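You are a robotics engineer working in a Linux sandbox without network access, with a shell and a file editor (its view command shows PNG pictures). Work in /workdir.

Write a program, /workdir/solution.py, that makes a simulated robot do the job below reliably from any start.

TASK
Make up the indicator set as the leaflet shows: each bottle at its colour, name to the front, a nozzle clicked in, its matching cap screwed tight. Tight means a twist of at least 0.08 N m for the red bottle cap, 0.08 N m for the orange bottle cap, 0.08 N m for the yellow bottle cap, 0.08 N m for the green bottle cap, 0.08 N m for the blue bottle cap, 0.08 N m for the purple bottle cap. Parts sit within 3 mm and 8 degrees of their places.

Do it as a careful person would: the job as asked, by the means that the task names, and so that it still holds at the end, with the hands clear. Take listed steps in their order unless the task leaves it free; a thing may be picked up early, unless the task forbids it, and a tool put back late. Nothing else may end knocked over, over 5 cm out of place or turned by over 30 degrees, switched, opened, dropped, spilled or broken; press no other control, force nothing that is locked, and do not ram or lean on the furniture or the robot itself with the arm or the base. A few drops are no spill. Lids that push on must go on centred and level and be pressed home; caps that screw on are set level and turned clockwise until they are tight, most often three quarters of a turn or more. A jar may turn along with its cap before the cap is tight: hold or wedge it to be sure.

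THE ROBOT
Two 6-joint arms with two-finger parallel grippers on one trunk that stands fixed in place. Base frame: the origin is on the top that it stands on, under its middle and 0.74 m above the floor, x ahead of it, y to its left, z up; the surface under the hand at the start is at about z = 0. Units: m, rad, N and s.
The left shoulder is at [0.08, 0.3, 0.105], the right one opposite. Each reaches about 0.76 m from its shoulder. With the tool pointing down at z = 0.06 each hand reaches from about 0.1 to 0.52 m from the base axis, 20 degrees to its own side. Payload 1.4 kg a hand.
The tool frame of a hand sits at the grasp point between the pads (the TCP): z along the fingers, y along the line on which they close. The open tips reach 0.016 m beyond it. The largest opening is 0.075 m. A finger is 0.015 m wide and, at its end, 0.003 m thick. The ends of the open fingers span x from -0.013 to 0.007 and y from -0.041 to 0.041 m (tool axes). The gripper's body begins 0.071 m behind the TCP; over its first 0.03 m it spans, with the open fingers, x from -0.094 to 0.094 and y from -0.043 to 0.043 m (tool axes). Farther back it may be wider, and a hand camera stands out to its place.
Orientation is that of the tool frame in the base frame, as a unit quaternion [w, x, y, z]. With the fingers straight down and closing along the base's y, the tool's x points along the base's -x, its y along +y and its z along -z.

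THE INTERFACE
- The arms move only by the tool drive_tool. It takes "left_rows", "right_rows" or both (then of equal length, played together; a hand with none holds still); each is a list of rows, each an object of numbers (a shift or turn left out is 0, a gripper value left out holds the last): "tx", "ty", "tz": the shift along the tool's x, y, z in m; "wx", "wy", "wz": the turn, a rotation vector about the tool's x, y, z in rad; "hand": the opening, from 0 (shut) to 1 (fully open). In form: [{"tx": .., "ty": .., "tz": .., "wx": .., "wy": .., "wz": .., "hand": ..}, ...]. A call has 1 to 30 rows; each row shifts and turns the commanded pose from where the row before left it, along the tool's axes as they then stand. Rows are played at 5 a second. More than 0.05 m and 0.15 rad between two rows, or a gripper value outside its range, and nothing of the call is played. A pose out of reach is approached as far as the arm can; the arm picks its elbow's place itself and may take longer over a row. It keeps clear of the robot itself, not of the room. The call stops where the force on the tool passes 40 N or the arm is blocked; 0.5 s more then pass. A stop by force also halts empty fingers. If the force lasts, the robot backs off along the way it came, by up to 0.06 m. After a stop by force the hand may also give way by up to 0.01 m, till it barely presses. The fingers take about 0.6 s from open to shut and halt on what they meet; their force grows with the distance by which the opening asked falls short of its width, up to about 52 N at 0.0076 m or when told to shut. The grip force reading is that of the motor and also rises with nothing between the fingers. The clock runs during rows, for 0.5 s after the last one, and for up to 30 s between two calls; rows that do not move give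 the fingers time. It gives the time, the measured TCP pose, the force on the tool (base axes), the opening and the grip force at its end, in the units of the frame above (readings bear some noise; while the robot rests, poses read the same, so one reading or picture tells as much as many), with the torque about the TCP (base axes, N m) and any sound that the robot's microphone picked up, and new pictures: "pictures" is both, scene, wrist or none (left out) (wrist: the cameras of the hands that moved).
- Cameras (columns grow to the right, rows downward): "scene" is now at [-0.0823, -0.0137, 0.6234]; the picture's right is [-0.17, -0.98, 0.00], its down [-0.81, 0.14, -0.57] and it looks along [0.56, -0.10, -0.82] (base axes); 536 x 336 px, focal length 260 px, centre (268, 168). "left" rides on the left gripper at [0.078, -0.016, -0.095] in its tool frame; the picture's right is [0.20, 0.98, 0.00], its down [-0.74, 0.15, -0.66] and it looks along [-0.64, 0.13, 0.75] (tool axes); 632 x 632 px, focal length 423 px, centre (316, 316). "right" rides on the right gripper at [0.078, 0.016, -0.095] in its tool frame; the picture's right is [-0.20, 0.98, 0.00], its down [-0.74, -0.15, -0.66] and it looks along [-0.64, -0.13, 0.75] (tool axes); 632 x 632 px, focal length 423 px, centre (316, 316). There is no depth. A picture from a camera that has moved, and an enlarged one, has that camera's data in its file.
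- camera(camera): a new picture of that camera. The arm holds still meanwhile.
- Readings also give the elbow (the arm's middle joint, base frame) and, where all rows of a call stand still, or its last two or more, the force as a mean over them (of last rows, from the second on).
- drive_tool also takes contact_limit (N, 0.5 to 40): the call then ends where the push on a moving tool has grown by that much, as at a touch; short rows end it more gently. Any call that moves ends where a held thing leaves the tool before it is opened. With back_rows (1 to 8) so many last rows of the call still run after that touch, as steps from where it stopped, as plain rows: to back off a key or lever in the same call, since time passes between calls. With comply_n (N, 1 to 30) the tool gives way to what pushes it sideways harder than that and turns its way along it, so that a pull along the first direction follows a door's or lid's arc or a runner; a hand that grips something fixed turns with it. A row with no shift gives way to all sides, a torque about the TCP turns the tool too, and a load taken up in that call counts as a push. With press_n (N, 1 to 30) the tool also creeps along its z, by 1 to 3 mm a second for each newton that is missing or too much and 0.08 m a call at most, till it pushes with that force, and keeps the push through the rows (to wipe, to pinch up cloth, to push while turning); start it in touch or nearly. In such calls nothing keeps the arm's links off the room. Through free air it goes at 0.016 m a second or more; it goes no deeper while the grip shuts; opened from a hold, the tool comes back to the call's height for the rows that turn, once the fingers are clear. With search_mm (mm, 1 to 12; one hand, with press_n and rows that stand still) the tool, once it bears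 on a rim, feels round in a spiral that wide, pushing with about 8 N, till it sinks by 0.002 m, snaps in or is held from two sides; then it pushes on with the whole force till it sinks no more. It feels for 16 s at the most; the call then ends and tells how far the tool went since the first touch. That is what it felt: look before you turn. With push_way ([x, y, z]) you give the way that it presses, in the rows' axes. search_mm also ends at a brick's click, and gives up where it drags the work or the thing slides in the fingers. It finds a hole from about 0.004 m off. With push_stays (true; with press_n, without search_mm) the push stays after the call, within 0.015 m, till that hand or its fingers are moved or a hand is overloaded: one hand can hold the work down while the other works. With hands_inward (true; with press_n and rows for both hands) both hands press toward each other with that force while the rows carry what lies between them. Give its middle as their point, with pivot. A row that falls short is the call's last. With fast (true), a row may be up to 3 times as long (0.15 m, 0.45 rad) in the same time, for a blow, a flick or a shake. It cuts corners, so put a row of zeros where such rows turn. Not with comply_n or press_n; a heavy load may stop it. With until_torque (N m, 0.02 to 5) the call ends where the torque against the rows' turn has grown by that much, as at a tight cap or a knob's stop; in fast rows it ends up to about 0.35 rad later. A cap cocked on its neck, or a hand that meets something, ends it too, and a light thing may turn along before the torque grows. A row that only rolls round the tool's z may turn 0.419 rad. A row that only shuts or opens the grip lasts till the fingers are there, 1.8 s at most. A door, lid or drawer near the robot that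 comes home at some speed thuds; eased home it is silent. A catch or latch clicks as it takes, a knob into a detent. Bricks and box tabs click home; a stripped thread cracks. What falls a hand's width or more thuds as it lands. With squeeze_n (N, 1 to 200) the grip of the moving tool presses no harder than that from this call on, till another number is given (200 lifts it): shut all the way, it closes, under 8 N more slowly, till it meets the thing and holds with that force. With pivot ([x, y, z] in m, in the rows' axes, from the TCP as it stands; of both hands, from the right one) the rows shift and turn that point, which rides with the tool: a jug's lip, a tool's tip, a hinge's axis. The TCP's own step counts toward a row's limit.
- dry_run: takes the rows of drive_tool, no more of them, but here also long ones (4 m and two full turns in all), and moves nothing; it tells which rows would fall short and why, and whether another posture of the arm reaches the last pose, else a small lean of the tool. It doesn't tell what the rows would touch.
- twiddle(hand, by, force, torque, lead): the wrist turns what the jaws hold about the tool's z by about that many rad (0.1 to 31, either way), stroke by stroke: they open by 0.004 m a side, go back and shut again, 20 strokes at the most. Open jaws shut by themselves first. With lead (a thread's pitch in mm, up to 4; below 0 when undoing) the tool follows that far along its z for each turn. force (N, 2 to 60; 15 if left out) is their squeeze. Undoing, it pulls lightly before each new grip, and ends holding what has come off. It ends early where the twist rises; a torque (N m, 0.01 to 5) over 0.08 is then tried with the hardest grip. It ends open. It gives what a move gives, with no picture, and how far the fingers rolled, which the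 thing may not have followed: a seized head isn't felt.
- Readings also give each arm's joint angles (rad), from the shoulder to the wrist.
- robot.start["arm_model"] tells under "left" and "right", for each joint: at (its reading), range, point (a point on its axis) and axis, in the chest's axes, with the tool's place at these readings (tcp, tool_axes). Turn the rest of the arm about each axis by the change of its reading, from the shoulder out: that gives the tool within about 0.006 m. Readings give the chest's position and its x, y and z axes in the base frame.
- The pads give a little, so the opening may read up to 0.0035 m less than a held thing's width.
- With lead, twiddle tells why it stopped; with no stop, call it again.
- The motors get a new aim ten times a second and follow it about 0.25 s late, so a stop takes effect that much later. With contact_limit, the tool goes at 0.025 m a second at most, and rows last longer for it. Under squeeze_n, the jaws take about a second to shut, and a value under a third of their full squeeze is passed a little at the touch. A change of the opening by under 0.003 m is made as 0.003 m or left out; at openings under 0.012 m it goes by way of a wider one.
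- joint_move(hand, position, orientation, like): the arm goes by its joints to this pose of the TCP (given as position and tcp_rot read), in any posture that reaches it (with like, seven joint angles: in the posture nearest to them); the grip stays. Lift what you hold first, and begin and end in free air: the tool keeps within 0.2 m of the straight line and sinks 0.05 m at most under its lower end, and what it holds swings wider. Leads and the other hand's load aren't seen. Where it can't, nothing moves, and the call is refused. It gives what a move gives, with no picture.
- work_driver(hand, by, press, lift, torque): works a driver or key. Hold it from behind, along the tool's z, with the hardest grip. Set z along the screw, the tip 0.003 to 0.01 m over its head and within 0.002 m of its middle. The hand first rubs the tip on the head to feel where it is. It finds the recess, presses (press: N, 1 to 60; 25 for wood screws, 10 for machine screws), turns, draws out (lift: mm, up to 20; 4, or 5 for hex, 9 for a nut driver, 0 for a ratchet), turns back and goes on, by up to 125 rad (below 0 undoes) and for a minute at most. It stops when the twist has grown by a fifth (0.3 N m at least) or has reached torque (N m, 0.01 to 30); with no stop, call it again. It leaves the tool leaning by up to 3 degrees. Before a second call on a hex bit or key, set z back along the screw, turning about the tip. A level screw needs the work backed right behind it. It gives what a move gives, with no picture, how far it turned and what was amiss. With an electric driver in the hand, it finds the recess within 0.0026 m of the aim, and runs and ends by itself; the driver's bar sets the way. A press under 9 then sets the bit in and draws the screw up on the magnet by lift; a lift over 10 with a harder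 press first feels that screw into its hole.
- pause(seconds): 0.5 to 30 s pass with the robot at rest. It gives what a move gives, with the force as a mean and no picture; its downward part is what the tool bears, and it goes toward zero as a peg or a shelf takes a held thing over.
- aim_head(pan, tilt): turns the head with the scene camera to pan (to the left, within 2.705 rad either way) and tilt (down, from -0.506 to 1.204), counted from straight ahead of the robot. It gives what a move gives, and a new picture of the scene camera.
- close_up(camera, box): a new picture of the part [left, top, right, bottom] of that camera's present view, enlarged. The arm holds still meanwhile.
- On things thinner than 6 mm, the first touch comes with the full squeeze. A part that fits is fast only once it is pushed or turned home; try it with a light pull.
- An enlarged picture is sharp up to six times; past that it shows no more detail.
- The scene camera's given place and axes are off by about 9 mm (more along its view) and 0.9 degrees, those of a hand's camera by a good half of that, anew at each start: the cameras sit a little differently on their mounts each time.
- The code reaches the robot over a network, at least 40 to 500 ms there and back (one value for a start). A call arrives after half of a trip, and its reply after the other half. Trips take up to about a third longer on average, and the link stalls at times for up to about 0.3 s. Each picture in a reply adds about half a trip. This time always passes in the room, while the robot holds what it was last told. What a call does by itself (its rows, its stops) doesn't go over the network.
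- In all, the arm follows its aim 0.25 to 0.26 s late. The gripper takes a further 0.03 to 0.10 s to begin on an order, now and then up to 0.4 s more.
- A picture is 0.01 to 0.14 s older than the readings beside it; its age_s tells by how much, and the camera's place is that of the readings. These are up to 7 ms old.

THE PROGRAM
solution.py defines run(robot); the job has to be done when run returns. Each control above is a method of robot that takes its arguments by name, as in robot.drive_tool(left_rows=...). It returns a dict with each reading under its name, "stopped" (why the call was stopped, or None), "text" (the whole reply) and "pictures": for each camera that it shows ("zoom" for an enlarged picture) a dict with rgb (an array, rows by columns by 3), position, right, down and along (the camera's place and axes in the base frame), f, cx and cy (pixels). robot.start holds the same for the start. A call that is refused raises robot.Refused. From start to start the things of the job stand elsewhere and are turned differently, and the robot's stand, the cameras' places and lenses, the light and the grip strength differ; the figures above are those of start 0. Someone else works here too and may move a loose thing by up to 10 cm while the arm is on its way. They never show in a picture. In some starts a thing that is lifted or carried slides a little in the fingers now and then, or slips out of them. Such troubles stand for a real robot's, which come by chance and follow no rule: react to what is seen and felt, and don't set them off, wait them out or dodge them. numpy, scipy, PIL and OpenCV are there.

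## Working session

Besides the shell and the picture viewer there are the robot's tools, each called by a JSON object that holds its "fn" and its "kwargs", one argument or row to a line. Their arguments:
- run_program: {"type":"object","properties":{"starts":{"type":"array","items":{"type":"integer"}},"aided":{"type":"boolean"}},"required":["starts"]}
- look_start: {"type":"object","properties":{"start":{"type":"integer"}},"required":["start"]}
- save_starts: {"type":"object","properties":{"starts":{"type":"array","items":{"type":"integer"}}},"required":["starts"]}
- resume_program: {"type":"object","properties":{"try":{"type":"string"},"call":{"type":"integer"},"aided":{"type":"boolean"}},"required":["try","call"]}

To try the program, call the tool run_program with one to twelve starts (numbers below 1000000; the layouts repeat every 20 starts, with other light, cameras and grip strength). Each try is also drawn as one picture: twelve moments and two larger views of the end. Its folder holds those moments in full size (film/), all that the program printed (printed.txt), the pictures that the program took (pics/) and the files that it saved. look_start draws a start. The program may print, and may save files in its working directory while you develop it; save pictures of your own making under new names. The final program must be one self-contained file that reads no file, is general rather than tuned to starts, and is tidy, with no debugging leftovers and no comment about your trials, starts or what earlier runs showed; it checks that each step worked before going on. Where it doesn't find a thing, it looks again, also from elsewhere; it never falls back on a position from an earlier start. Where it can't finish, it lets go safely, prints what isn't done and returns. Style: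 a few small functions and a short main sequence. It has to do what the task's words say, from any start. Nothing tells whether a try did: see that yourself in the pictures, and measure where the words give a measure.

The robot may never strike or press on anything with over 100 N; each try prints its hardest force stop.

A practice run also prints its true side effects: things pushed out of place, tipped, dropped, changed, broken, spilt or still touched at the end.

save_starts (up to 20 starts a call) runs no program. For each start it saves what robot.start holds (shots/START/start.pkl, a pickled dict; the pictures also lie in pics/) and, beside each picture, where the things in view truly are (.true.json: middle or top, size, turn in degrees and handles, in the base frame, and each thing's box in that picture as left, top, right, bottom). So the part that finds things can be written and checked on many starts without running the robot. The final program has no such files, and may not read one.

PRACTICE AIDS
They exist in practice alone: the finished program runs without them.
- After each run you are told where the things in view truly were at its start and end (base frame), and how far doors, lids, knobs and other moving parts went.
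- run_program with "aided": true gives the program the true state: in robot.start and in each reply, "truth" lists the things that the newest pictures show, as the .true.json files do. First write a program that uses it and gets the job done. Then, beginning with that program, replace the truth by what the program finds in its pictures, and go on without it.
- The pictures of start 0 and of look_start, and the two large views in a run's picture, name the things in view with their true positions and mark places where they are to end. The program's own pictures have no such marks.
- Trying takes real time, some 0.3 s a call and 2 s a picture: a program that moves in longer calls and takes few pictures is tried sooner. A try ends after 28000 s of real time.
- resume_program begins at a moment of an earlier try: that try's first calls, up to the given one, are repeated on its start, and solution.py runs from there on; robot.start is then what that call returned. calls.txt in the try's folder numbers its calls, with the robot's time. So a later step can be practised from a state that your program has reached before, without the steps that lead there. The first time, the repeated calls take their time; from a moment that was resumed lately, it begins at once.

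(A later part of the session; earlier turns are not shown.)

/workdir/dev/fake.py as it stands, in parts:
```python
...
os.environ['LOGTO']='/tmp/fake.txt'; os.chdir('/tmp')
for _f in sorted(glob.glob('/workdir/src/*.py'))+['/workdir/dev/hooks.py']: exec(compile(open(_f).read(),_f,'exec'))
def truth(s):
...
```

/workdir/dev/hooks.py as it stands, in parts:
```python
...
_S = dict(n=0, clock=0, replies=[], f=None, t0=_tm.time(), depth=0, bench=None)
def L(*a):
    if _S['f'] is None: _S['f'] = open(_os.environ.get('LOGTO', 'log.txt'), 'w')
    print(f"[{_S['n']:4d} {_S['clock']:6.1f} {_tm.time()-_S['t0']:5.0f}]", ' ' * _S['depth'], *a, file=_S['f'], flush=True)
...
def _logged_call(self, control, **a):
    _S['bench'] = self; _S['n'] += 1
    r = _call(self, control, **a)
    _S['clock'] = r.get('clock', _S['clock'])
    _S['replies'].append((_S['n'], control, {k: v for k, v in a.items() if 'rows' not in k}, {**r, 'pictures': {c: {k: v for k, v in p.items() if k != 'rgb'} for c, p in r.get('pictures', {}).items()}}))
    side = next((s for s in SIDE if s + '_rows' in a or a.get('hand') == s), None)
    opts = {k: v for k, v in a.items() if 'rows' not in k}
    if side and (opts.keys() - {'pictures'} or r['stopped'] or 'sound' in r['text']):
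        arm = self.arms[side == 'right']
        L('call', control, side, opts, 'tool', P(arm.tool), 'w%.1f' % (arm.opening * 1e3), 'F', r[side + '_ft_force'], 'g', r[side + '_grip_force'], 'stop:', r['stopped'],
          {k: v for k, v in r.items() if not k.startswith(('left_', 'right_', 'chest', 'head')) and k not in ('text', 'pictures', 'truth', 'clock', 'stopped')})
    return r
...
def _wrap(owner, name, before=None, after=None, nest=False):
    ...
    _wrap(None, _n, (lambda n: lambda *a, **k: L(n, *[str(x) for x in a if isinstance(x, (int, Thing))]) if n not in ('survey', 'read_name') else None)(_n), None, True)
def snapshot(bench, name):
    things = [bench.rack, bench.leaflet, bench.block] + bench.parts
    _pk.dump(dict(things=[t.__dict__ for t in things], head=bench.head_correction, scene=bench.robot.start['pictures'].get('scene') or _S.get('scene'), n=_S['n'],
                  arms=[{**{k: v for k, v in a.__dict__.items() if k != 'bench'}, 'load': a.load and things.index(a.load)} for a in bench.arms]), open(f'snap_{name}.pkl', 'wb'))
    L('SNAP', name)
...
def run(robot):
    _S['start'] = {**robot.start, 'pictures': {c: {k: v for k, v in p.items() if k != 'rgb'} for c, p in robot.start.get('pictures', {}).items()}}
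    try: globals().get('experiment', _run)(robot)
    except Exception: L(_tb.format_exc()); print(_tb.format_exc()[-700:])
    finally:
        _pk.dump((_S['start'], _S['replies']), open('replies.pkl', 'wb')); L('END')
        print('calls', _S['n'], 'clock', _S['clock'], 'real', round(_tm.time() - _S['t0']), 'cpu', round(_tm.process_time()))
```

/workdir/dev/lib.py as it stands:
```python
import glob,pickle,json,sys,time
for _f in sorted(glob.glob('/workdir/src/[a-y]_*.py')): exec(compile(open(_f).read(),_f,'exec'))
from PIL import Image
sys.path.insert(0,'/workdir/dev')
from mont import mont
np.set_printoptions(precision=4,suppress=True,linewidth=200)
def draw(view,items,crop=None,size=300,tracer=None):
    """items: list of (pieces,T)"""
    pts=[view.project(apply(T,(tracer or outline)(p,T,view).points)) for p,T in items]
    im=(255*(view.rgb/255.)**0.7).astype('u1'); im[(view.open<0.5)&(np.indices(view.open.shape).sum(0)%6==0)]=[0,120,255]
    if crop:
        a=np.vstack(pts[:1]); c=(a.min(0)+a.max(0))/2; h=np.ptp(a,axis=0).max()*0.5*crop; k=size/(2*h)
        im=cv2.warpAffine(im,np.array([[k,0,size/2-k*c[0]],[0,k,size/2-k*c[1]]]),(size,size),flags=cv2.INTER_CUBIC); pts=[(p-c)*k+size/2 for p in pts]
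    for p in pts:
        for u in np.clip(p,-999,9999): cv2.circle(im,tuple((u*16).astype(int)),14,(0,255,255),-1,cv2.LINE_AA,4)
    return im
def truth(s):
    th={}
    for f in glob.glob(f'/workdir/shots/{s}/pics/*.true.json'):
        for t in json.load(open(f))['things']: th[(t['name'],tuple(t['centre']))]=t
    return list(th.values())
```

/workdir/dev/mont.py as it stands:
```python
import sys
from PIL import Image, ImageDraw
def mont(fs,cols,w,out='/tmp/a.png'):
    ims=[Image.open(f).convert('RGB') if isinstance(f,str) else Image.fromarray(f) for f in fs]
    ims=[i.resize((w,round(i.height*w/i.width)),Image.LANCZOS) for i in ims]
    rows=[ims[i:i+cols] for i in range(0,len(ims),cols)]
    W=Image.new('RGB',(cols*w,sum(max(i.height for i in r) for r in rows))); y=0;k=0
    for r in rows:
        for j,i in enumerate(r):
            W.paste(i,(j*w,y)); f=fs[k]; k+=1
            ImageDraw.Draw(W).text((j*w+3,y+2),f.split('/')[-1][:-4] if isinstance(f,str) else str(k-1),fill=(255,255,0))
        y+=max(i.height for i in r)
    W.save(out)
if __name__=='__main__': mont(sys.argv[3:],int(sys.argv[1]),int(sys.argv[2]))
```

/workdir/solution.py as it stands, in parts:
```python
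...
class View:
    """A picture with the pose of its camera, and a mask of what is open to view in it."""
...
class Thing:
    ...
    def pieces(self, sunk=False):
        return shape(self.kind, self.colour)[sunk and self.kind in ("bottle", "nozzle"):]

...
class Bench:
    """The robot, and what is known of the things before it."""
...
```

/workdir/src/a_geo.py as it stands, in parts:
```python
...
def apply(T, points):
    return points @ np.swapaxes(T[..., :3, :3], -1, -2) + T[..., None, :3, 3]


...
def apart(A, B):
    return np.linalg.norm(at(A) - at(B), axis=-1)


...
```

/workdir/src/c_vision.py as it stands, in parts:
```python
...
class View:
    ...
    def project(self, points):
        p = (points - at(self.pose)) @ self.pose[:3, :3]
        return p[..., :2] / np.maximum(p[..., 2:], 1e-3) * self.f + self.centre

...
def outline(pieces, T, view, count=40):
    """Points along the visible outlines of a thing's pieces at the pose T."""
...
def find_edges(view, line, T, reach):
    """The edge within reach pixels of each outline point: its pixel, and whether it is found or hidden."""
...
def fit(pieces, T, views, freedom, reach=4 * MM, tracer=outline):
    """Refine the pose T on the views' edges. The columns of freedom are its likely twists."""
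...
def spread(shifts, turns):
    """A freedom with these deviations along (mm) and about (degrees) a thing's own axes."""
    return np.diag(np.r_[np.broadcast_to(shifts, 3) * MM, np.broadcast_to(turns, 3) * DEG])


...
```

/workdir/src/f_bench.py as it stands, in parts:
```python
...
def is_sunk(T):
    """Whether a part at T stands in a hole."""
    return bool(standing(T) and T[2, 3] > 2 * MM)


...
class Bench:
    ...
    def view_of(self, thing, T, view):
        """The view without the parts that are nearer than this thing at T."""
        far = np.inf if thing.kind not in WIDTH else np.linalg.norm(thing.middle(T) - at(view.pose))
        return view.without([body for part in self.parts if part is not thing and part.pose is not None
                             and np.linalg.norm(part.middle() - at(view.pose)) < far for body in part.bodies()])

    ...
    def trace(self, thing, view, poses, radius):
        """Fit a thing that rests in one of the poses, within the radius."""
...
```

{"fn": "run_program", "kwargs": {
  "starts": [5],
  "aided": true
}}

```text
start 5: the program ran to its end; ended at 272 s after 156 calls; force stops 0; side effects: none; picture: runs/007_start5/film.png
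truly, at the start (base frame, m): red dropper bottle middle [0.453, 0.331, 0.038], turned -72.0 degrees; orange dropper bottle middle [0.194, 0.173, 0.038], turned -63.0 degrees; yellow dropper bottle middle [0.303, 0.449, 0.038], turned -76.0 degrees; green dropper bottle middle [0.216, 0.347, 0.038], turned -49.0 degrees; blue dropper bottle middle [0.376, 0.157, 0.038], turned -85.0 degrees; purple dropper bottle middle [0.418, 0.236, 0.038], turned -66.0 degrees; red bottle cap middle [0.27, -0.391, 0.02], turned -61.0 degrees; orange bottle cap middle [0.496, -0.278, 0.013], turned -120.0 degrees; yellow bottle cap middle [0.205, -0.29, 0.02], turned -110.0 degrees; green bottle cap middle [0.4, -0.37, 0.02], turned -82.0 degrees; blue bottle cap middle [0.252, -0.332, 0.02], turned -69.0 degrees; dropper nozzle middle [0.41, -0.168, 0.007], turned -123.0 degrees; purple bottle cap middle [0.353, -0.251, 0.013], turned 97.0 degrees; nozzle block middle [0.417, -0.017, 0.008], turned -89.0 degrees; leaflet middle [0.584, 0.053, 0.133], turned -99.0 degrees; blue test lead middle [0.25, -0.684, 0.003]
truly, at the end (base frame, m): red dropper bottle middle [0.28, 0.133, 0.043], turned -89.0 degrees; orange dropper bottle middle [0.28, 0.075, 0.043], turned -90.0 degrees; yellow dropper bottle middle [0.28, 0.017, 0.043], turned -90.0 degrees; green dropper bottle middle [0.216, 0.347, 0.038], turned -49.0 degrees; blue dropper bottle middle [0.376, 0.157, 0.038], turned -85.0 degrees; purple dropper bottle middle [0.418, 0.236, 0.038], turned -66.0 degrees; red bottle cap middle [0.27, -0.391, 0.02], turned -61.0 degrees; dropper nozzle middle [0.416, 0.051, 0.024], turned -89.0 degrees; orange bottle cap middle [0.496, -0.278, 0.013], turned -120.0 degrees; yellow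 bottle cap middle [0.205, -0.29, 0.02], turned -110.0 degrees; green bottle cap middle [0.4, -0.37, 0.02], turned -82.0 degrees; blue bottle cap middle [0.252, -0.332, 0.02], turned -69.0 degrees; dropper nozzle middle [0.41, -0.168, 0.007], turned -123.0 degrees; purple bottle cap middle [0.353, -0.251, 0.013], turned 97.0 degrees; nozzle block middle [0.417, -0.017, 0.008], turned -89.0 degrees
on.py", line 1308, in run
    rack_bottle(bench, i)
    ~~~~~~~~~~~^^^^^^^^^^
  File "solution.py", line 1345, in w
    try: r = f(*a, **k)
             ~^^^^^^^^^
  File "solution.py", line 1345, in w
    try: r = f(*a, **k)
             ~^^^^^^^^^
  File "solution.py", line 1294, in rack_bottle
    arm = fetch(bench, bottle, goal)
  File "solution.py", line 1283, in fetch
    pick(bench, plan.arm, part, plan.tool)
    ~~~~^^^^^^^^^^^^^^^^^^^^^^^^^^^^^^^^^^
  File "solution.py", line 1345, in w
    try: r = f(*a, **k)
             ~^^^^^^^^^
  File "solution.py", line 1189, in pick
    raise Failure(f"the {part} is not where it was")
<run_path>.Failure: the green bottle is not where it was

calls 156 clock 271.2 real 295 cpu 37
```

```bash
cd /workdir/runs/007_start5; grep -v "^  " log.txt | cut -c1-260 | head -150
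```

```text
[   0    0.0     0]  get_ready
[   3    4.3     5]   mount left [-0.2 -2.5 -3.2 | 0.8 -0.2 -0.4] 0.93
[   6    8.4     9]   mount right [-10.9 -8.9 11.5 | -0.1 0.1 0.0] 1.0
[   7   11.1    10]   travel right 1 [ 44. -20. 104.  85.  -0.  -1.] [1.4 1.0 -0.5 | -0.0 -0.2 -0.4] cpu 0.0
[   8   12.1    13]   calib right 1 jump [-11.0 -9.1 2.6 | -1.1 -0.0 -4.8] resid [-0.3 0.6 0.6 | -0.2 0.0 -0.1] sd [1.78 2.07 2.52 0.56 0.76 0.31]
[   9   15.4    15]   travel right 1 [47.  0. 94. 84. -1. 42.] [-2.6 -3.3 -1.8 | -0.3 0.1 0.2] cpu 0.0
[  10   16.4    17]   calib right 2 jump [-0.7 1.5 1.0 | -0.5 -0.0 -0.4] resid [-0.2 0.4 0.1 | -0.2 -0.0 -0.2] sd [1.12 1.14 0.81 0.35 0.46 0.18]
[  11   19.5    19]   travel right 1 [ 35.  -2. 105.  74. -12.  90.] [0.4 3.1 1.5 | 0.2 -0.1 0.5] cpu 0.0
[  12   20.5    21]   calib right 3 jump [1.1 1.0 0.4 | 0.0 0.1 -0.2] resid [0.2 0.2 0.1 | 0.0 0.0 -0.1] sd [1.33 1.34 0.91 0.62 0.71 0.16]
[  13   25.0    24]   travel right 1 [ 69. -32. 125.  57.  10.  16.] [-0.0 1.0 0.7 | 0.0 0.4 -0.7] cpu 0.0
[  14   26.0    26]   calib right 4 jump [-2.4 -2.1 -0.5 | 0.4 0.4 0.2] resid [-0.7 -0.1 -0.4 | -0.1 -0.2 -0.1] sd [0.68 0.74 0.58 0.22 0.24 0.16]
[  15   29.1    28]   travel right 1 [ 46.   4.  98.  76.  -1. -49.] [-1.0 -0.9 -1.0 | -0.0 -0.4 -0.0] cpu 0.0
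[  16   30.1    30]   calib right 5 jump [-0.4 0.1 0.4 | -0.3 -0.3 -0.1] resid [-0.3 -0.1 0.3 | -0.2 -0.3 -0.1] sd [0.21 1.52 0.53 0.76 0.12 0.04]
[  17   33.2    32]   travel right 1 [ 61.   7.  96.  75.   9. -94.] [-0.3 -0.7 0.5 | 0.1 0.5 -0.4] cpu 0.0
[  18   34.2    34]   calib right 6 jump [0.3 -0.5 -0.0 | -0.1 -0.1 -0.1] resid [0.0 -0.3 0.0 | -0.1 -0.1 -0.1] sd [0.66 0.57 0.45 0.23 0.33 0.1 ]
[  19   38.0    37]   travel right 1 [ 51.  12.  89.  77.  -1. -14.] [-0.1 0.3 -0.4 | -0.4 -0.5 1.1] cpu 0.0
[  20   39.0    39]   calib right 7 jump [0.1 -0.1 0.3 | -0.1 -0.1 -0.0] resid [0.0 -0.1 0.2 | -0.1 -0.1 -0.0] sd [0.41 0.52 0.39 0.25 0.22 0.07]
[  21   42.2    41]   travel right 1 [ 0. -6. 92. 83.  0.  0.] [1.4 1.7 -2.0 | 0.2 0.3 0.2] cpu 0.0
[  22   44.4    42]   travel left 2 [-47. -13. 102.  79.  -0.  -2.] [-0.4 0.2 0.4 | -0.0 -0.4 -0.1] cpu 0.0
[  23   45.4    45]   calib left 1 jump [-11.3 -6.3 4.0 | -1.8 0.1 -2.1] resid [-0.0 0.0 -0.1 | -0.0 -0.0 -0.0] sd [1.15 1.01 1.57 0.33 0.48 0.16]
[  24   48.2    47]   travel left 1 [-38.   0.  99.  75.   6.  50.] [-2.1 0.9 -0.9 | 0.3 -0.0 0.2] cpu 0.0
[  25   49.3    49]   calib left 2 jump [1.4 1.5 0.0 | -0.5 0.0 0.1] resid [0.1 0.1 0.0 | -0.1 -0.1 0.0] sd [0.33 1.86 0.85 0.83 0.21 0.16]
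[  26   51.9    51]   travel left 1 [-39.  12.  86.  84.   8.  94.] [2.1 1.1 0.6 | -0.4 -0.5 0.4] cpu 0.0
[  27   52.9    54]   calib left 3 jump [-1.0 0.1 0.9 | -0.2 -0.5 0.1] resid [-0.8 0.1 0.5 | -0.1 -0.4 0.1] sd [1.48 1.15 1.73 0.53 0.72 0.26]
[  28   56.5    56]   travel left 1 [-52. -23. 123.  51.   2.   5.] [-0.4 -1.0 2.1 | 0.4 0.7 -0.7] cpu 0.0
[  29   57.6    58]   calib left 4 jump [-1.1 0.9 0.7 | 0.3 0.1 -0.1] resid [-0.5 0.4 0.2 | 0.2 -0.1 -0.0] sd [0.59 0.58 0.64 0.23 0.27 0.19]
[  30   60.7    60]   travel left 1 [-44.   7.  99.  75.  -2. -46.] [-2.1 0.4 -0.1 | -0.5 -0.0 -0.1] cpu 0.0
[  31   61.8    62]   calib left 5 jump [-0.0 -0.4 -0.2 | 0.3 -0.0 0.0] resid [-0.1 -0.4 -0.1 | 0.3 -0.0 0.0] sd [0.67 0.83 0.55 0.39 0.41 0.2 ]
[  32   64.4    64]   travel left 1 [-41.   8.  99.  74.   8. -87.] [0.6 0.9 0.2 | 0.3 -0.1 -0.3] cpu 0.0
[  33   65.4    66]   calib left 6 jump [0.1 0.4 0.1 | 0.2 0.1 0.0] resid [0.1 0.2 0.1 | 0.2 0.1 0.0] sd [0.56 0.55 0.54 0.28 0.34 0.12]
[  34   68.7    68]   travel left 1 [-50.  18.  86.  77.  -2. -22.] [1.7 -0.1 -0.2 | -0.4 0.0 1.2] cpu 0.0
[  35   69.8    70]   calib left 7 jump [0.2 -0.0 -0.7 | 0.2 -0.1 0.1] resid [0.0 -0.0 -0.3 | 0.1 -0.1 0.1] sd [0.41 0.36 0.26 0.16 0.24 0.07]
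[  36   72.7    72]    travel left 1 [ 0. -6. 92. 83.  0.  0.] [4.9 -1.5 0.9 | 0.4 -0.6 -0.7] cpu 0.0
[  37   72.7    74]    observe cpu 1.0 block NEW (408.4,-21.2,0.0 h0 l0.0); nozzle NEW (409.1,91.2,8.0 h0 l0.0); nozzle NEW (409.3,45.5,8.0 h0 l0.0); nozzle NEW (409.7,-0.2,8.0 h1 l0.0); nozzle NEW (409.6,-46.0,8.0 h0 l0.0); nozzle NEW (410.0,-91.6,8.0 h0 l0.0
[  38   72.7    76]    observe cpu 0.7 orange bottle NEW (185.2,171.9,0.0 h28 l0.0); purple cap NEW (343.9,-280.1,12.5 h96 l90.0); nozzle NEW (231.1,158.7,7.5 h16 l90.0) LOST []
[  39   72.7    79]    observe cpu 1.1 purple bottle NEW (412.4,234.6,0.0 h28 l0.0) LOST []
[  40   72.7    81]    observe cpu 0.7 orange bottle 0.1; nozzle 0.7; green bottle NEW (209.5,349.4,0.0 h39 l0.0) LOST []
[  41   72.7    83]    observe cpu 0.7 purple cap 0.3; red cap NEW (257.3,-401.0,0.0 h1 l0.0); orange cap NEW (495.3,-270.4,12.5 h-121 l90.0) LOST []
[  42   72.7    85]    observe cpu 0.6 red cap 0.3; purple cap 0.0; yellow cap NEW (192.0,-299.2,0.0 h-0 l0.0); blue cap NEW (239.4,-341.1,0.0 h-1 l0.0) LOST []
[  43   82.2    87]    travel left 1 [  0.  -2. 106.  77.  -2. -32.] [-3.6 -0.8 2.6 | -0.4 0.2 -0.4] cpu 0.0
[  44   83.2    90]    observe cpu 0.8 green bottle 4.4; purple bottle 4.3; red bottle NEW (446.3,325.5,0.0 h14 l0.0); blue cap 510.0 LOST []
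[  45   86.0    92]    travel left 1 [30.  7. 96. 77. -2. -2.] [-0.9 -1.2 -0.8 | -0.1 0.3 0.6] cpu 0.0
[  46   87.1    94]    observe cpu 0.8 yellow bottle NEW (294.6,445.3,0.0 h13 l0.0) LOST []
[  47   92.3    97]    travel left 1 [ -7. -24. 123.  82.  -2.  97.] [1.5 2.6 -0.5 | 0.2 -0.2 0.3] cpu 0.0
[  48   93.4   100]    observe cpu 0.5 orange bottle 2.5; green bottle 1.1 LOST []
[  49   96.8   103]    travel left 1 [ 5. 27. 71. 76.  6. 47.] [-4.6 -2.4 -0.7 | 0.2 0.2 -1.1] cpu 0.0
[  50   97.8   105]    observe cpu 0.6 red bottle 2.0; purple bottle 1.3 LOST []
[  51  101.6   108]    travel left 1 [ 54. -29. 126.  74.   2.  22.] [3.0 -4.6 -0.9 | -0.2 0.1 0.1] cpu 0.0
[  52  102.6   110]    observe cpu 0.5 yellow bottle 0.0; green bottle 3.2 LOST []
[  53  105.9   112]    travel left 1 [20. 24. 75. 71. -1.  4.] [-4.4 2.3 -0.1 | -0.2 -0.0 0.5] cpu 0.0
[  54  106.9   115]    observe cpu 0.4 red bottle 1.8 LOST []
[  55  110.2   117]    travel left 1 [-28.  10.  93.  78.  -2.   0.] [3.6 -0.4 -1.3 | -0.1 0.2 -0.1] cpu 0.0
[  56  111.2   119]    calib left 8 jump [0.6 -0.8 0.5 | -0.2 -0.0 -0.0] resid [0.1 -0.2 0.4 | -0.1 -0.0 -0.0] sd [0.57 0.52 0.78 0.26 0.33 0.12]
[  56  111.2   119]    observe cpu 0.5 purple bottle 0.0; nozzle 2.8; nozzle 2.4 LOST []
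[  57  113.9   121]    travel left 1 [-45. -11. 114.  78.  -2.  13.] [-0.4 0.1 0.5 | 0.2 -0.1 0.5] cpu 0.0
[  58  115.0   123]    calib left 9 jump [-0.4 0.3 -0.1 | 0.1 -0.1 0.1] resid [-0.3 0.2 0.0 | 0.1 -0.0 0.1] sd [0.59 0.67 1.04 0.26 0.24 0.16]
[  58  115.0   123]    observe cpu 0.4 block 0.0; orange bottle 2.9; purple bottle 0.0; purple cap 0.0; nozzle 3.1; nozzle 3.7; nozzle 3.3; nozzle 3.2; nozzle 11.9 LOST ['orange cap']
[  59  118.0   125]    travel left 1 [-17.  22.  71.  77.   0.  11.] [-4.6 -0.4 1.8 | 0.2 -0.0 -0.4] cpu 0.0
[  60  119.0   127]    observe cpu 0.8 block 0.0; purple bottle 3.8; nozzle 1.6; nozzle 5.1; nozzle 4.8; blue bottle NEW (367.7,150.3,0.0 h4 l0.0) LOST ['blue cap']
[  61  121.9   129]    travel left 1 [ 0. -6. 92. 83.  0.  0.] [4.8 -0.9 -1.6 | 0.0 -0.2 -0.3] cpu 0.0
[  62  123.5   130]    travel right 2 [-0. 14. 86. 68.  1. 10.] [-2.3 -0.6 0.8 | -0.1 0.2 0.1] cpu 0.0
[  63  124.6   132]    observe cpu 0.7 orange cap NEW (490.1,-269.4,12.5 h-120 l90.0); green cap NEW (385.4,-377.8,0.0 h-0 l0.0) LOST []
[  64  128.1   134]    travel right 1 [ 59.   1. 105.  57.  12.  37.] [5.1 -0.8 -0.2 | -0.1 0.3 -0.7] cpu 0.0
[  65  129.1   136]    calib right 8 jump [-0.7 0.1 0.1 | 0.0 -0.1 0.0] resid [-0.4 0.1 0.1 | -0.0 -0.1 0.0] sd [0.36 0.38 0.26 0.2  0.23 0.07]
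[  65  129.1   136]    observe cpu 0.4 block 0.0; orange cap 0.0; nozzle 3.3; nozzle 1.3; nozzle 3.8; nozzle 3.9 LOST []
[  66  131.6   138]    travel right 1 [46. 22. 73. 69. 13. 40.] [-2.2 1.6 1.1 | 0.6 -0.6 0.6] cpu 0.0
[  67  132.6   139]    observe cpu 0.5 block 2.9; orange cap 0.0; nozzle 0.9; nozzle 3.3; nozzle 1.3; nozzle 2.4; nozzle 2.0 LOST []
[  68  136.2   141]    travel right 1 [ 61.  -6. 107.  67.  -4. -19.] [2.6 1.8 0.6 | -0.5 0.3 -0.8] cpu 0.0
[  69  137.2   143]    calib right 9 jump [-0.3 -0.3 -0.4 | -0.2 -0.1 -0.1] resid [-0.3 -0.2 -0.4 | -0.2 -0.1 -0.1] sd [0.35 0.5  0.65 0.24 0.17 0.1 ]
[  69  137.2   144]    observe cpu 0.9 red bottle 0.0; orange bottle 0.0; yellow bottle 0.0; green bottle 0.0; blue bottle 0.0; nozzle 0.0; nozzle 2.6 LOST ['nozzle']
[  70  140.6   146]    travel right 1 [ 25. -16. 108.  76.  -2. -10.] [-0.0 1.7 -0.8 | 0.3 -0.2 0.9] cpu 0.0
[  71  141.6   148]    calib right 10 jump [-0.1 1.1 0.4 | 0.2 -0.0 0.0] resid [-0.3 0.7 0.4 | 0.1 -0.1 -0.0] sd [0.62 0.61 0.94 0.23 0.29 0.11]
[  71  141.6   149]    observe cpu 0.7 block 0.0; green cap 0.0; purple cap 3.5; nozzle 0.0; nozzle 1.2; nozzle 0.0; nozzle NEW (444.6,-3.2,7.5 h61 l90.0) LOST []
[  72  144.6   150]    travel right 1 [ 13.   6. 100.  53.  -7. -21.] [-4.1 -3.5 -1.3 | -0.2 0.6 -0.6] cpu 0.0
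[  73  145.6   153]    observe cpu 0.9 block 0.0; orange cap 2.1; nozzle 3.4; nozzle 2.2; nozzle 183.9 LOST []
[  74  148.9   155]    travel right 1 [ 43. -19. 116.  82.  -1. -22.] [3.2 0.2 -0.3 | 0.8 -0.4 -0.6] cpu 0.0
[  75  150.0   157]    calib right 11 jump [-0.1 0.2 -0.3 | -0.1 -0.1 -0.2] resid [-0.1 0.2 -0.3 | -0.1 -0.1 -0.2] sd [0.47 0.6  1.   0.23 0.19 0.1 ]
[  75  150.0   158]    observe cpu 0.6 block 0.0; blue bottle 0.0; purple bottle 0.0; yellow cap 4.9; purple cap 0.0; nozzle 0.0; nozzle 0.0; nozzle 0.0; nozzle 3.4 LOST []
[  76  153.1   160]    travel right 1 [-10. -17. 116.  70.  -6. -30.] [-1.7 1.4 0.5 | -0.8 0.4 0.8] cpu 0.0
[  77  154.2   162]    observe cpu 0.8 red cap 5.7; orange cap 0.0; green cap 1.8; purple cap 1.4; blue cap NEW (239.1,-336.0,0.0 h-0 l0.0) LOST []
[  77  154.2   162]  SNAP get_ready
[  77  154.2   162]  rack_bottle 0
[  77  154.2   162]   plan red bottle (443.0,327.2,0.0 h17 l0.0) [ 2.5  0.   0.  -1.2] left cost 0.82 (439.1,326.0,49.0 h-163 l180.0) spot None cpu 0.0
[  77  154.2   162]   pick red bottle
[  78  156.7   164]    travel right 1 [ 0. -6. 92. 83.  0.  0.] [0.3 -1.8 0.3 | 0.5 -0.8 -0.1] cpu 0.0
[  79  158.5   165]    travel left 2 [  6.  37.  59.  84.  -2. -13.] [-2.0 0.9 1.1 | -0.2 0.1 -0.3] cpu 0.0
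[  80  159.6   167]    observe cpu 0.6 red bottle 5.1 LOST []
[  82  162.5   169]    settle 2 [-5.4 3.9 1.2 | -0.2 0.0 0.3] -> [0.4 -0.3 -0.7 | 0.1 -0.1 0.2]
[  83  164.2   170]    settle 0 [0.1 -0.3 0.3 | 0.1 -0.1 0.1] -> [0.1 -0.3 0.3 | 0.1 -0.1 0.1]
[  84  166.0   171]    call drive_tool left {'squeeze_n': 25} tool (441.7,321.8,49.0 h-164 l179.9) w31.6 F [-0.1, -0.5, -0.8] g 20.7 stop: None {"left joints allow a turn about the tool's z of": [2.269, -1.745]}
[  85  167.8   174]   bring
[  87  171.5   178]    travel left 2 [-33.   9.  98.  73.  -2. -34.] [0.8 2.3 0.8 | 0.3 -0.1 -0.4] cpu 0.1
[  88  172.5   181]    calib left 10 jump [0.2 0.1 0.3 | 0.1 0.0 -0.0] resid [0.1 0.1 0.2 | 0.0 0.0 -0.0] sd [0.48 0.48 0.54 0.29 0.3  0.11]
[  88  172.5   181]    hold [-0.3 -0.1  0.2 -0.1 -0.8 -0.1] foot [0.9 0.0 -0.1 | 0.1 -0.8 0.1]
[  88  172.5   181]   line_up
[  89  174.1   182]    settle 1 [0.9 3.1 0.0 | 0.5 -0.8 -0.3] -> [-1.1 0.0 0.9 | 0.2 -0.3 0.6]
[  97  182.8   193]    settle 7 [-0.0 -1.8 4.1 | -0.2 -0.2 0.2] -> [-0.1 1.0 1.1 | -0.2 -0.2 0.1]
[  98  184.9   196]   call drive_tool left {'contact_limit': 10} tool (267.6,128.0,56.2 h180 l179.3) w31.6 F [0.8, 0.5, 5.6] g 20.2 stop: None {"left joints allow a turn about the tool's z of": [2.793, -1.396]}
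[  98  184.9   196]   release
[ 101  189.2   200]   calib left 11 jump [0.1 0.3 0.1 | -0.0 -0.0 0.2] resid [0.1 0.3 0.3 | 0.0 -0.0 0.2] sd [0.45 0.46 0.5  0.29 0.31 0.11]
[ 101  189.2   200]  SNAP rack_bottle0
[ 101  189.2   200]  rack_bottle 1
[ 101  189.2   200]   plan orange bottle (186.4,168.3,0.0 h27 l0.0) [ 1.6 -1.  -0.5 -1.2] left cost 0.49 (184.6,171.8,49.0 h117 l180.0) spot None cpu 0.0
[ 101  189.2   200]   pick orange bottle
[ 102  192.2   203]    travel left 1 [-47. -10. 118.  73.  -2.  14.] [1.2 -2.1 2.4 | -0.4 -0.2 0.8] cpu 0.0
[ 103  193.2   205]    calib left 12 jump [-0.2 0.0 -0.3 | 0.0 -0.0 0.1] resid [-0.1 -0.0 -0.2 | 0.0 -0.0 0.1] sd [0.62 0.63 1.01 0.3  0.25 0.2 ]
[ 103  193.2   206]    observe cpu 0.8 orange bottle 0.1; blue bottle 0.0; red cap 0.0; yellow cap 0.0; blue cap 0.0 LOST ['orange cap', 'nozzle', 'nozzle']
[ 103  193.2   206]    settle 0 [0.9 -1.3 2.2 | -0.3 -0.2 1.0] -> [0.9 -1.3 2.2 | -0.3 -0.2 1.0]
[ 105  197.2   208]    settle 1 [-1.1 0.1 2.5 | 0.1 -0.2 -0.2] -> [-0.4 -0.4 -0.3 | 0.1 -0.2 -0.5]
[ 106  199.0   210]    call drive_tool left {'squeeze_n': 25} tool (183.8,172.0,47.9 h116 l179.9) w31.6 F [0.3, 0.2, 0.4] g 21.1 stop: None {"left joints allow a turn about the tool's z of": [1.92, -2.443]}
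[ 107  201.1   213]   bring
[ 109  203.8   217]    travel left 2 [-51.  16.  89.  75.  -2.  38.] [-3.2 -0.5 1.2 | 0.1 0.2 -0.0] cpu 0.0
[ 110  204.9   219]    calib left 13 jump [0.3 0.5 -0.4 | 0.0 -0.0 0.1] resid [0.1 0.4 -0.3 | -0.0 -0.0 0.1] sd [0.4  0.56 0.66 0.34 0.26 0.09]
[ 110  204.9   220]    hold [ 0.  0. -0.  0. -0. -0.] foot [0.0 0.0 0.0 | -0.0 0.0 -0.0]
[ 110  204.9   220]   line_up
[ 110  204.9   220]    settle 0 [-1.5 -0.7 0.0 | -0.0 0.2 -0.0] -> [-1.5 -0.7 0.0 | -0.0 0.2 -0.0]
[ 118  214.3   231]    settle 7 [-0.3 -1.1 3.3 | -0.2 -0.2 -0.4] -> [0.8 0.1 -0.4 | -0.1 -0.2 0.5]
[ 119  216.1   234]   call drive_tool left {'contact_limit': 10} tool (271.4,74.3,52.8 h90 l179.6) w31.6 F [-0.1, -0.3, 2.3] g 21.5 stop: None {"left joints allow a turn about the tool's z of": [1.396, -2.793]}
[ 119  216.1   234]   release
[ 122  220.0   238]   calib left 14 jump [0.4 0.1 -0.5 | 0.0 -0.0 0.0] resid [0.4 0.4 -0.7 | -0.0 -0.1 0.1] sd [0.34 0.53 0.62 0.34 0.22 0.07]
[ 122  220.0   238]  SNAP rack_bottle1
[ 122  220.0   238]  rack_bottle 2
[ 123  223.9   241]    travel left 1 [ 0. -6. 92. 83.  0.  0.] [-0.3 0.4 2.4 | 0.3 -0.3 -0.2] cpu 0.0
[ 124  223.9   243]    observe cpu 0.7 block 0.0; blue bottle 0.0; nozzle 0.0; nozzle 0.0; nozzle 0.0; nozzle 1.7; nozzle NEW (409.9,-91.6,8.0 h0 l0.0) LOST []
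[ 125  223.9   245]    observe cpu 0.5 purple cap 0.0 LOST []
[ 126  223.9   246]    observe cpu 0.6 yellow bottle 0.0; blue bottle 0.0; purple bottle 0.0 LOST []
[ 127  223.9   248]    observe cpu 0.6 yellow bottle 0.0; green bottle 0.0; blue bottle 0.0 LOST []
[ 128  223.9   250]    observe cpu 0.6 red cap 0.0; green cap 0.0; purple cap 3.8; orange cap NEW (495.3,-270.4,12.5 h-121 l90.0); nozzle NEW (411.9,-184.5,7.5 h146 l90.0) LOST []
[ 128  223.9   250]   plan yellow bottle (294.6,445.3,0.0 h13 l0.0) [ 2.2 -1.7  0.   0. ] left cost 0.81 (290.7,444.4,49.0 h-167 l180.0) spot None cpu 0.0
[ 128  223.9   250]   pick yellow bottle
[ 129  231.2   252]    travel left 1 [29. 11. 96. 73. -2. 15.] [-1.6 -3.0 1.7 | -0.5 -0.3 -0.1] cpu 0.0
[ 130  232.3   254]    observe cpu 0.5 yellow bottle 2.0 LOST []
[ 131  234.0   255]    settle 1 [-3.5 -2.3 1.7 | -0.4 -0.3 -0.6] -> [-2.1 -0.7 -1.7 | -0.3 0.4 -0.3]
[ 137  240.9   259]    settle 5 [3.0 2.7 2.7 | 0.2 -0.1 0.2] -> [0.1 -0.0 -0.2 | 0.0 -0.1 -0.0]
[ 138  242.7   261]    call drive_tool left {'squeeze_n': 25} tool (292.9,443.4,48.9 h-167 l179.9) w31.6 F [-1.0, -0.2, -0.3] g 21.1 stop: None {"left joints allow a turn about the tool's z of": [1.92, -2.443]}
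[ 139  244.8   263]   bring
[ 141  249.8   270]    travel left 2 [-48.  25.  76.  79.  -2. -49.] [1.3 -1.4 3.9 | -0.2 -0.9 0.2] cpu 0.2
[ 142  250.8   272]    calib left 15 jump [-0.4 -0.4 -0.3 | 0.2 -0.0 -0.1] resid [-0.3 -0.3 -0.1 | 0.2 -0.0 -0.1] sd [0.47 0.36 0.28 0.18 0.29 0.06]
[ 142  250.8   272]    hold [-0.1  0.1 -0.2 -0.3  0.6  0.1] foot [-0.4 0.3 0.1 | 0.3 0.5 -0.1]
[ 142  250.8   272]   line_up
[ 142  250.8   272]    settle 0 [0.7 -0.9 0.0 | 0.5 -0.1 0.0] -> [0.7 -0.9 0.0 | 0.5 -0.1 0.0]
[ 150  260.1   282]    settle 7 [1.1 -1.6 0.5 | -0.1 -0.5 -0.1] -> [0.3 0.2 0.4 | 0.0 -0.0 0.1]
[ 151  262.2   285]   call drive_tool left {'contact_limit': 10} tool (266.1,11.5,54.5 h180 l179.1) w31.6 F [0.8, -1.0, 4.9] g 21.0 stop: None {"left joints allow a turn about the tool's z of": [2.967, -1.222]}
[ 151  262.2   285]   release
[ 154  266.1   289]   calib left 16 jump [0.8 0.3 -0.3 | 0.0 -0.1 0.1] resid [0.4 0.0 -0.3 | 0.2 -0.1 -0.0] sd [0.42 0.36 0.27 0.2  0.28 0.07]
[ 154  266.1   289]  SNAP rack_bottle2
[ 154  266.1   289]  rack_bottle 3
[ 154  266.1   289]   plan green bottle (204.8,344.6,0.0 h40 l0.0) [ 2.6 -0.9  0.  -0.5] left cost 1.03 (201.6,348.4,48.2 h130 l170.0) spot None cpu 0.0
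[ 154  266.1   289]   pick green bottle
[ 155  270.2   292]    travel left 1 [ 14. -25. 127.  74.   7.  62.] [0.4 -1.2 2.3 | 0.2 -0.0 0.2] cpu 0.0
```

```bash
cd /workdir; python3 - <<'E'
s=open('dev/hooks.py').read()
s=s.replace("def snapshot(bench, name):","""_S['views'] = []
def _keep(view, bench, arm):
    things = [bench.rack, bench.leaflet, bench.block] + bench.parts
    _S['views'].append(dict(n=_S['n'], cam=arm.side if arm else 'zoom' if _S['n'] else 'scene', pose=view.pose, f=view.f, centre=view.centre, open=np.packbits(view.open > 0.5), shape=view.open.shape,
                            tool=arm and arm.tool, opening=arm and arm.opening, load=arm and arm.load and things.index(arm.load), things=[dict(t.__dict__) for t in things]))
_wrap(Arm, 'look', None, lambda v, b, s, *a, **k: _keep(v, s.bench, s))
_wrap(Bench, 'head_view', None, lambda v, b, s, p: _keep(v, s, None))
def snapshot(bench, name):""")
s=s.replace("""open('replies.pkl', 'wb')); L('END')""","""open('replies.pkl', 'wb')); _pk.dump(_S['views'], open('views.pkl', 'wb')); L('END')""")
s=s.replace("""not k.startswith(('left_', 'right_', 'chest', 'head'))""","""not k.startswith(('left', 'right', 'chest', 'head'))""")
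s=s.replace("print(_tb.format_exc()[-700:])","print(_tb.format_exc()[-200:])")
open('dev/hooks.py','w').write(s)
E
cat > dev/replay.py <<'E'
"""replay.py RUN [own]: run the program on a try's recorded replies (into /tmp/replay)."""
import sys,os,glob,pickle
from PIL import Image
RUN=glob.glob(f'/workdir/runs/{sys.argv[1]}*')[0]; os.makedirs('/tmp/replay',exist_ok=True); os.chdir('/tmp/replay')
for _f in ([RUN+'/solution.py'] if 'own' in sys.argv else sorted(glob.glob('/workdir/src/*.py'))+['/workdir/dev/hooks.py']): exec(compile(open(_f).read(),_f,'exec'))
class Replay:
    class Refused(Exception): pass
    def __init__(s):
        st,s.rs=pickle.load(open(RUN+'/replies.pkl','rb')); s.start=s.fill(0,st); s.i=0
    def fill(s,n,r):
        for c,p in r['pictures'].items(): p['rgb']=np.array(Image.open(f'{RUN}/pics/{n:03d}_{c}.png').convert('RGB'))
        return r
    def __getattr__(s,name):
        def f(**k):
            n,c,a,r=s.rs[s.i]; s.i+=1
            assert c==name and a.get('pictures')==k.get('pictures'),('diverged',n,c,a,name)
            return s.fill(n,r)
        return f
run(Replay())
E
cat >> dev/lib.py <<'E'
def load_views(run):
    d=glob.glob(f'/workdir/runs/{run}*')[0]; out={}
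    for r in pickle.load(open(d+'/views.pkl','rb')):
        f=f"{d}/pics/{r['n']:03d}_{r['cam']}.png"
        if not os.path.exists(f): continue
        v=View(dict(rgb=np.array(Image.open(f).convert('RGB')),f=r['f'],cx=r['centre'][0]+.5,cy=r['centre'][1]+.5),r['pose'])
        v.open=np.unpackbits(r['open'])[:v.open.size].reshape(r['shape']).astype('f4'); v.rec=r; out[r['n']]=v
    return out
def bench_at(v):
    b=Bench.__new__(Bench); ts=[Thing(**{k:copy.copy(x) for k,x in t.items() if k in Thing.__dataclass_fields__}) for t in v.rec['things']]
    b.rack,b.leaflet,b.block=ts[:3]; b.parts=ts[3:]; b.bottles,b.caps,b.nozzles=ts[3:9],ts[9:15],ts[15:]; b.arms=[]; b.things=ts
    return b
import os
E
python3 dev/replay.py 007; cp /tmp/replay/views.pkl runs/007_start5/; cd dev; cat > /tmp/t.py <<'E'
import sys; sys.path.insert(0,'/workdir/dev')
from lib import *
V=load_views('007'); print(list(V))
ims=[]
for n in (37,38,39,40,41,42,44,103,156):
    v=V[n]; b=bench_at(v); ims.append(draw(v,[(t.pieces(),t.pose) for t in b.things if t.pose is not None and t.kind not in('rack','leaflet')]))
mont(ims,3,540)
E
python3 /tmp/t.py
```

```text
    fp = builtins.open(filename, "rb")
FileNotFoundError: [Errno 2] No such file or directory: '/workdir/runs/007_start5/pics/006_right.png'

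calls 6 clock 7.4 real 1 cpu 2
[0]Traceback (most recent call last):
  File "/tmp/t.py", line 6, in <module>
    v=V[n]; b=bench_at(v); ims.append(draw(v,[(t.pieces(),t.pose) for t in b.things if t.pose is not None and t.kind not in('rack','leaflet')]))
      ~^^^
KeyError: 37
```

```bash
cd /workdir/runs/007_start5; ls pics/*.png | sed 's/pics.//' | tr '\n' ' '; head -8 calls.txt | cut -c1-200
```

```text
000_left.png 000_right.png 000_scene.png 003_left.png 007_right.png 010_right.png 012_right.png 015_right.png 018_right.png 020_right.png 023_right.png 026_right.png 030_left.png 032_left.png 035_left.png 037_left.png 040_left.png 043_left.png 045_left.png 048_zoom.png 049_zoom.png 050_zoom.png 052_zoom.png 053_zoom.png 054_zoom.png 057_left.png 059_left.png 062_left.png 064_left.png 067_left.png 070_left.png 072_left.png 075_left.png 077_left.png 081_right.png 083_right.png 086_right.png 089_right.png 091_right.png 094_right.png 096_right.png 099_right.png 102_left.png 112_left.png 126_left.png 129_left.png 137_left.png 150_left.png 152_zoom.png 153_zoom.png 155_zoom.png 156_zoom.png 157_zoom.png 159_left.png 172_left.png 186_left.png 188_left.png 1 1.8 s drive_tool
2 3.3 s drive_tool
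3 4.3 s drive_tool
4 5.9 s drive_tool
5 7.4 s drive_tool
6 8.4 s drive_tool
7 11.1 s drive_tool
8 12.1 s drive_tool
```

```bash
cd /workdir; cat >> dev/lib.py <<'E'
def pic_files(d):
    st,rs=pickle.load(open(d+'/replies.pkl','rb')); fs=sorted(glob.glob(d+'/pics/*.png'),key=lambda f:int(f.split('/')[-1].split('_')[0])); out={}
    for n,_,_,r in [(0,0,0,st)]+rs:
        for c in r['pictures']:
            f=next((f for f in fs if f.endswith(f'_{c}.png') and (n==0)==('/000_' in f)),None)
            if f: fs.remove(f); out[n,c]=f
    return out
E
python3 - <<'E'
s=open('dev/lib.py').read()
s=s.replace("""[0]; out={}
    for r in pickle""","""[0]; out={}; fs=pic_files(d)
    for r in pickle""").replace("""f=f"{d}/pics/{r['n']:03d}_{r['cam']}.png\"""","""f=fs.get((r['n'],r['cam']),'')""")
open('dev/lib.py','w').write(s)
t=s[s.index('def pic_files'):]
s=open('dev/replay.py').read()
s=s.replace("class Replay:",t+"FS=pic_files(RUN)\nclass Replay:").replace("f'{RUN}/pics/{n:03d}_{c}.png'","FS[n,c]")
open('dev/replay.py','w').write(s)
E
python3 dev/replay.py 007; cp /tmp/replay/views.pkl runs/007_start5/; python3 /tmp/t.py
```

```text
    try: r = f(*a, **k)
             ~^^^^^^^^^
  File "/workdir/src/h_carry.py", line 100, in pick
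    raise Failure(f"the {part} is not where it was")
Failure: the green bottle is not where it was

calls 156 clock 271.2 real 41 cpu 42
[0, 8, 10, 12, 14, 16, 18, 20, 23, 25, 27, 29, 31, 33, 35, 37, 38, 39, 40, 41, 42, 44, 46, 48, 50, 52, 54, 56, 58, 60, 63, 65, 67, 69, 71, 73, 75, 77, 80, 88, 101, 103, 110, 122, 124, 125, 126, 127, 128, 130, 142, 154, 156]
```

View /tmp/a.png

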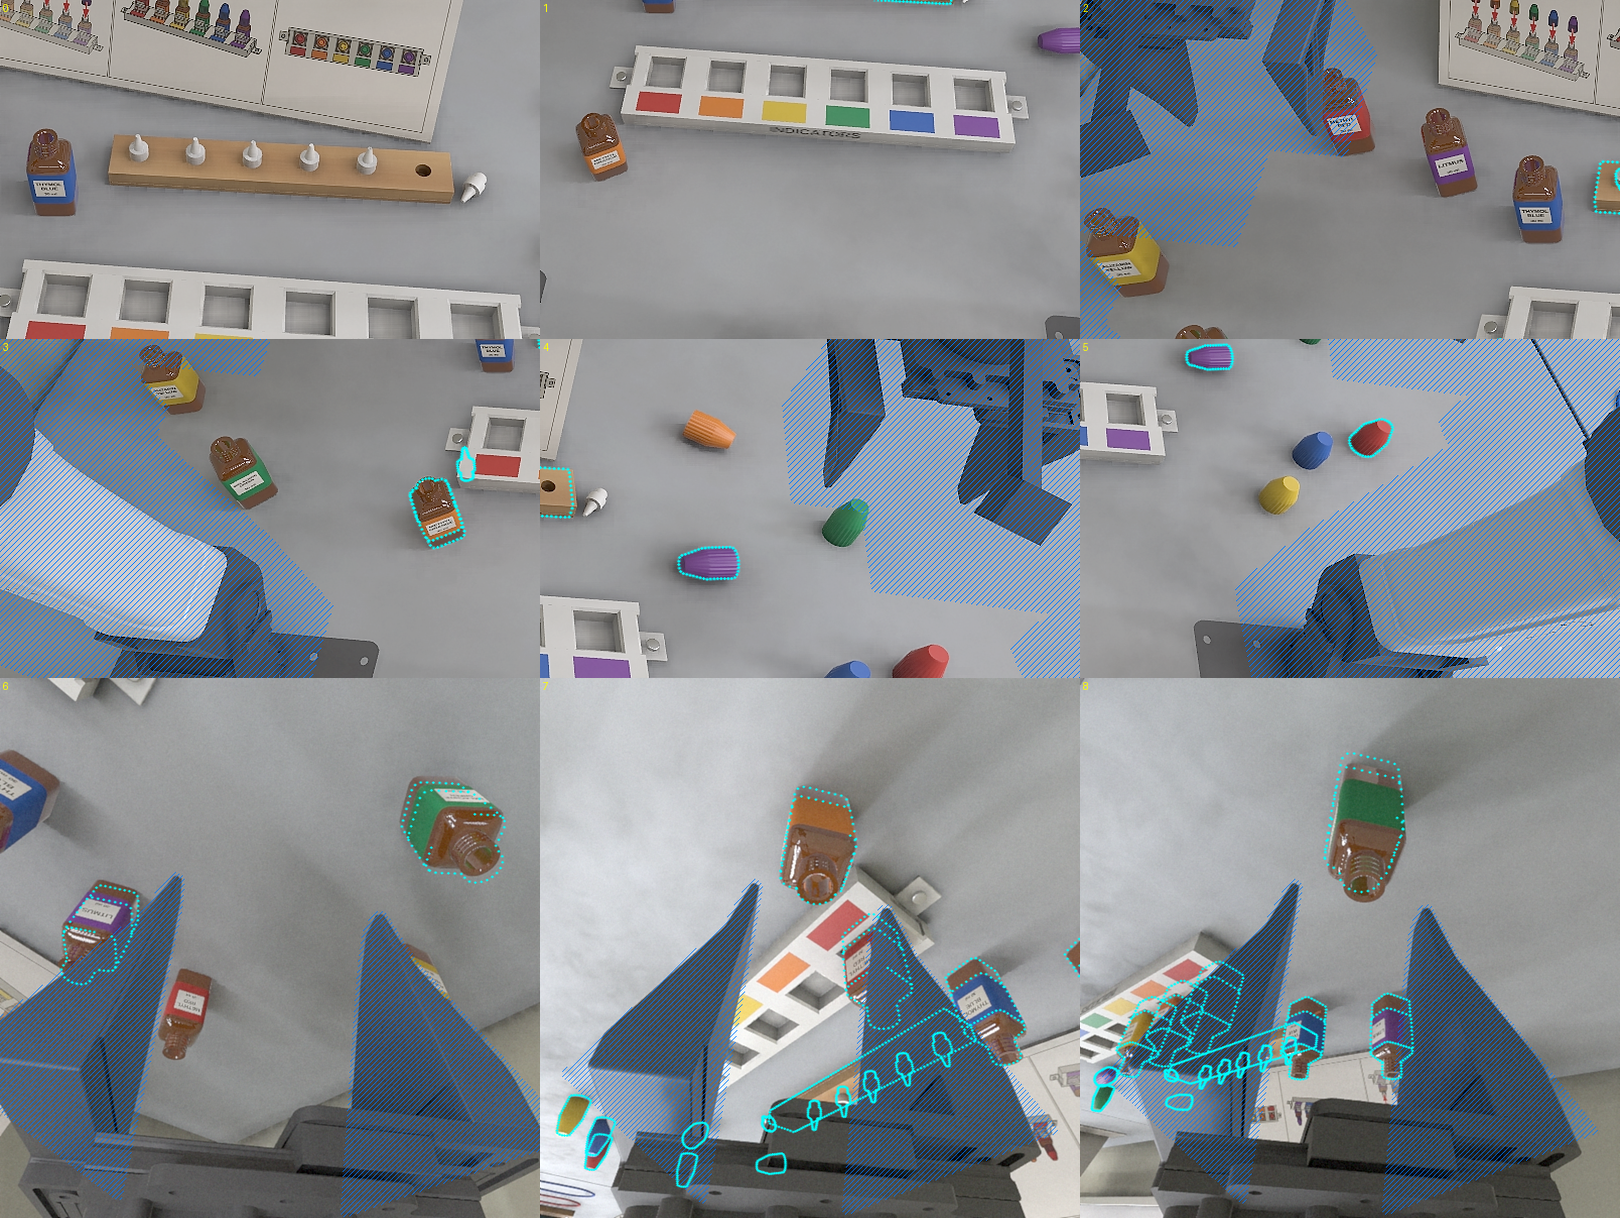

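```bash
cd /workdir; cat >> dev/lib.py <<'E'
def show_fit(view,pieces,T,size=260,crop=1.35,text=''):
    line=outline(pieces,T,view); uv=view.project(apply(T,line.points)); e,ok,hid=find_edges(view,line,T,2.0)
    miss=abs(((uv-e)*line.normals).sum(1))
    c=(uv.min(0)+uv.max(0))/2; h=np.ptp(uv,axis=0).max()*0.5*crop; k=size/(2*h)
    im=(255*(view.rgb/255.)**0.8).astype('u1'); im=cv2.warpAffine(im,np.array([[k,0,size/2-k*c[0]],[0,k,size/2-k*c[1]]]),(size,size),flags=cv2.INTER_CUBIC)
    for u,o,hd,m in zip((uv-c)*k+size/2,ok,hid,miss): cv2.circle(im,tuple((u*16).astype(int)),20,(0,100,255) if hd else (0,255,0) if o and m<1.5 else (255,0,255),-1,cv2.LINE_AA,4)
    cv2.putText(im,text,(2,size-5),0,0.45,(0,0,0),3); cv2.putText(im,text,(2,size-5),0,0.45,(255,255,255),1)
    return im
E
cat > /tmp/t.py <<'E'
import sys; sys.path.insert(0,'/workdir/dev')
from lib import *
V=load_views('007')
ims=[]; B=bench_at(V[77])
for n,i in [(37,4),(39,4),(39,5),(38,1),(40,3),(44,3),(48,1),(50,0),(52,2),(54,0),(56,4),(58,4),(80,0),(103,1),(130,2),(156,3),(88,0),(110,1),(142,2),(101,0),(122,1),(154,2),(103,4),(50,5)]:
    v=V[n]; b=bench_at(v) if n>77 else B; t=b.bottles[i]
    if v.rec['load']: f=fit(t.pieces(),t.pose,[v],spread(2,3))
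    else: f=b.trace(t,v,[t.pose],0.012)
    ims.append(show_fit(b.view_of(t,f.pose,v),t.pieces(is_sunk(f.pose) and not v.rec['load']),f.pose,text=f'{n} {f.score:.2f} {f.shown:.2f} d{apart(f.pose,t.pose)*1e3:.1f}'))
mont(ims,6,260)
E
python3 /tmp/t.py
```

```text
(no output)
```

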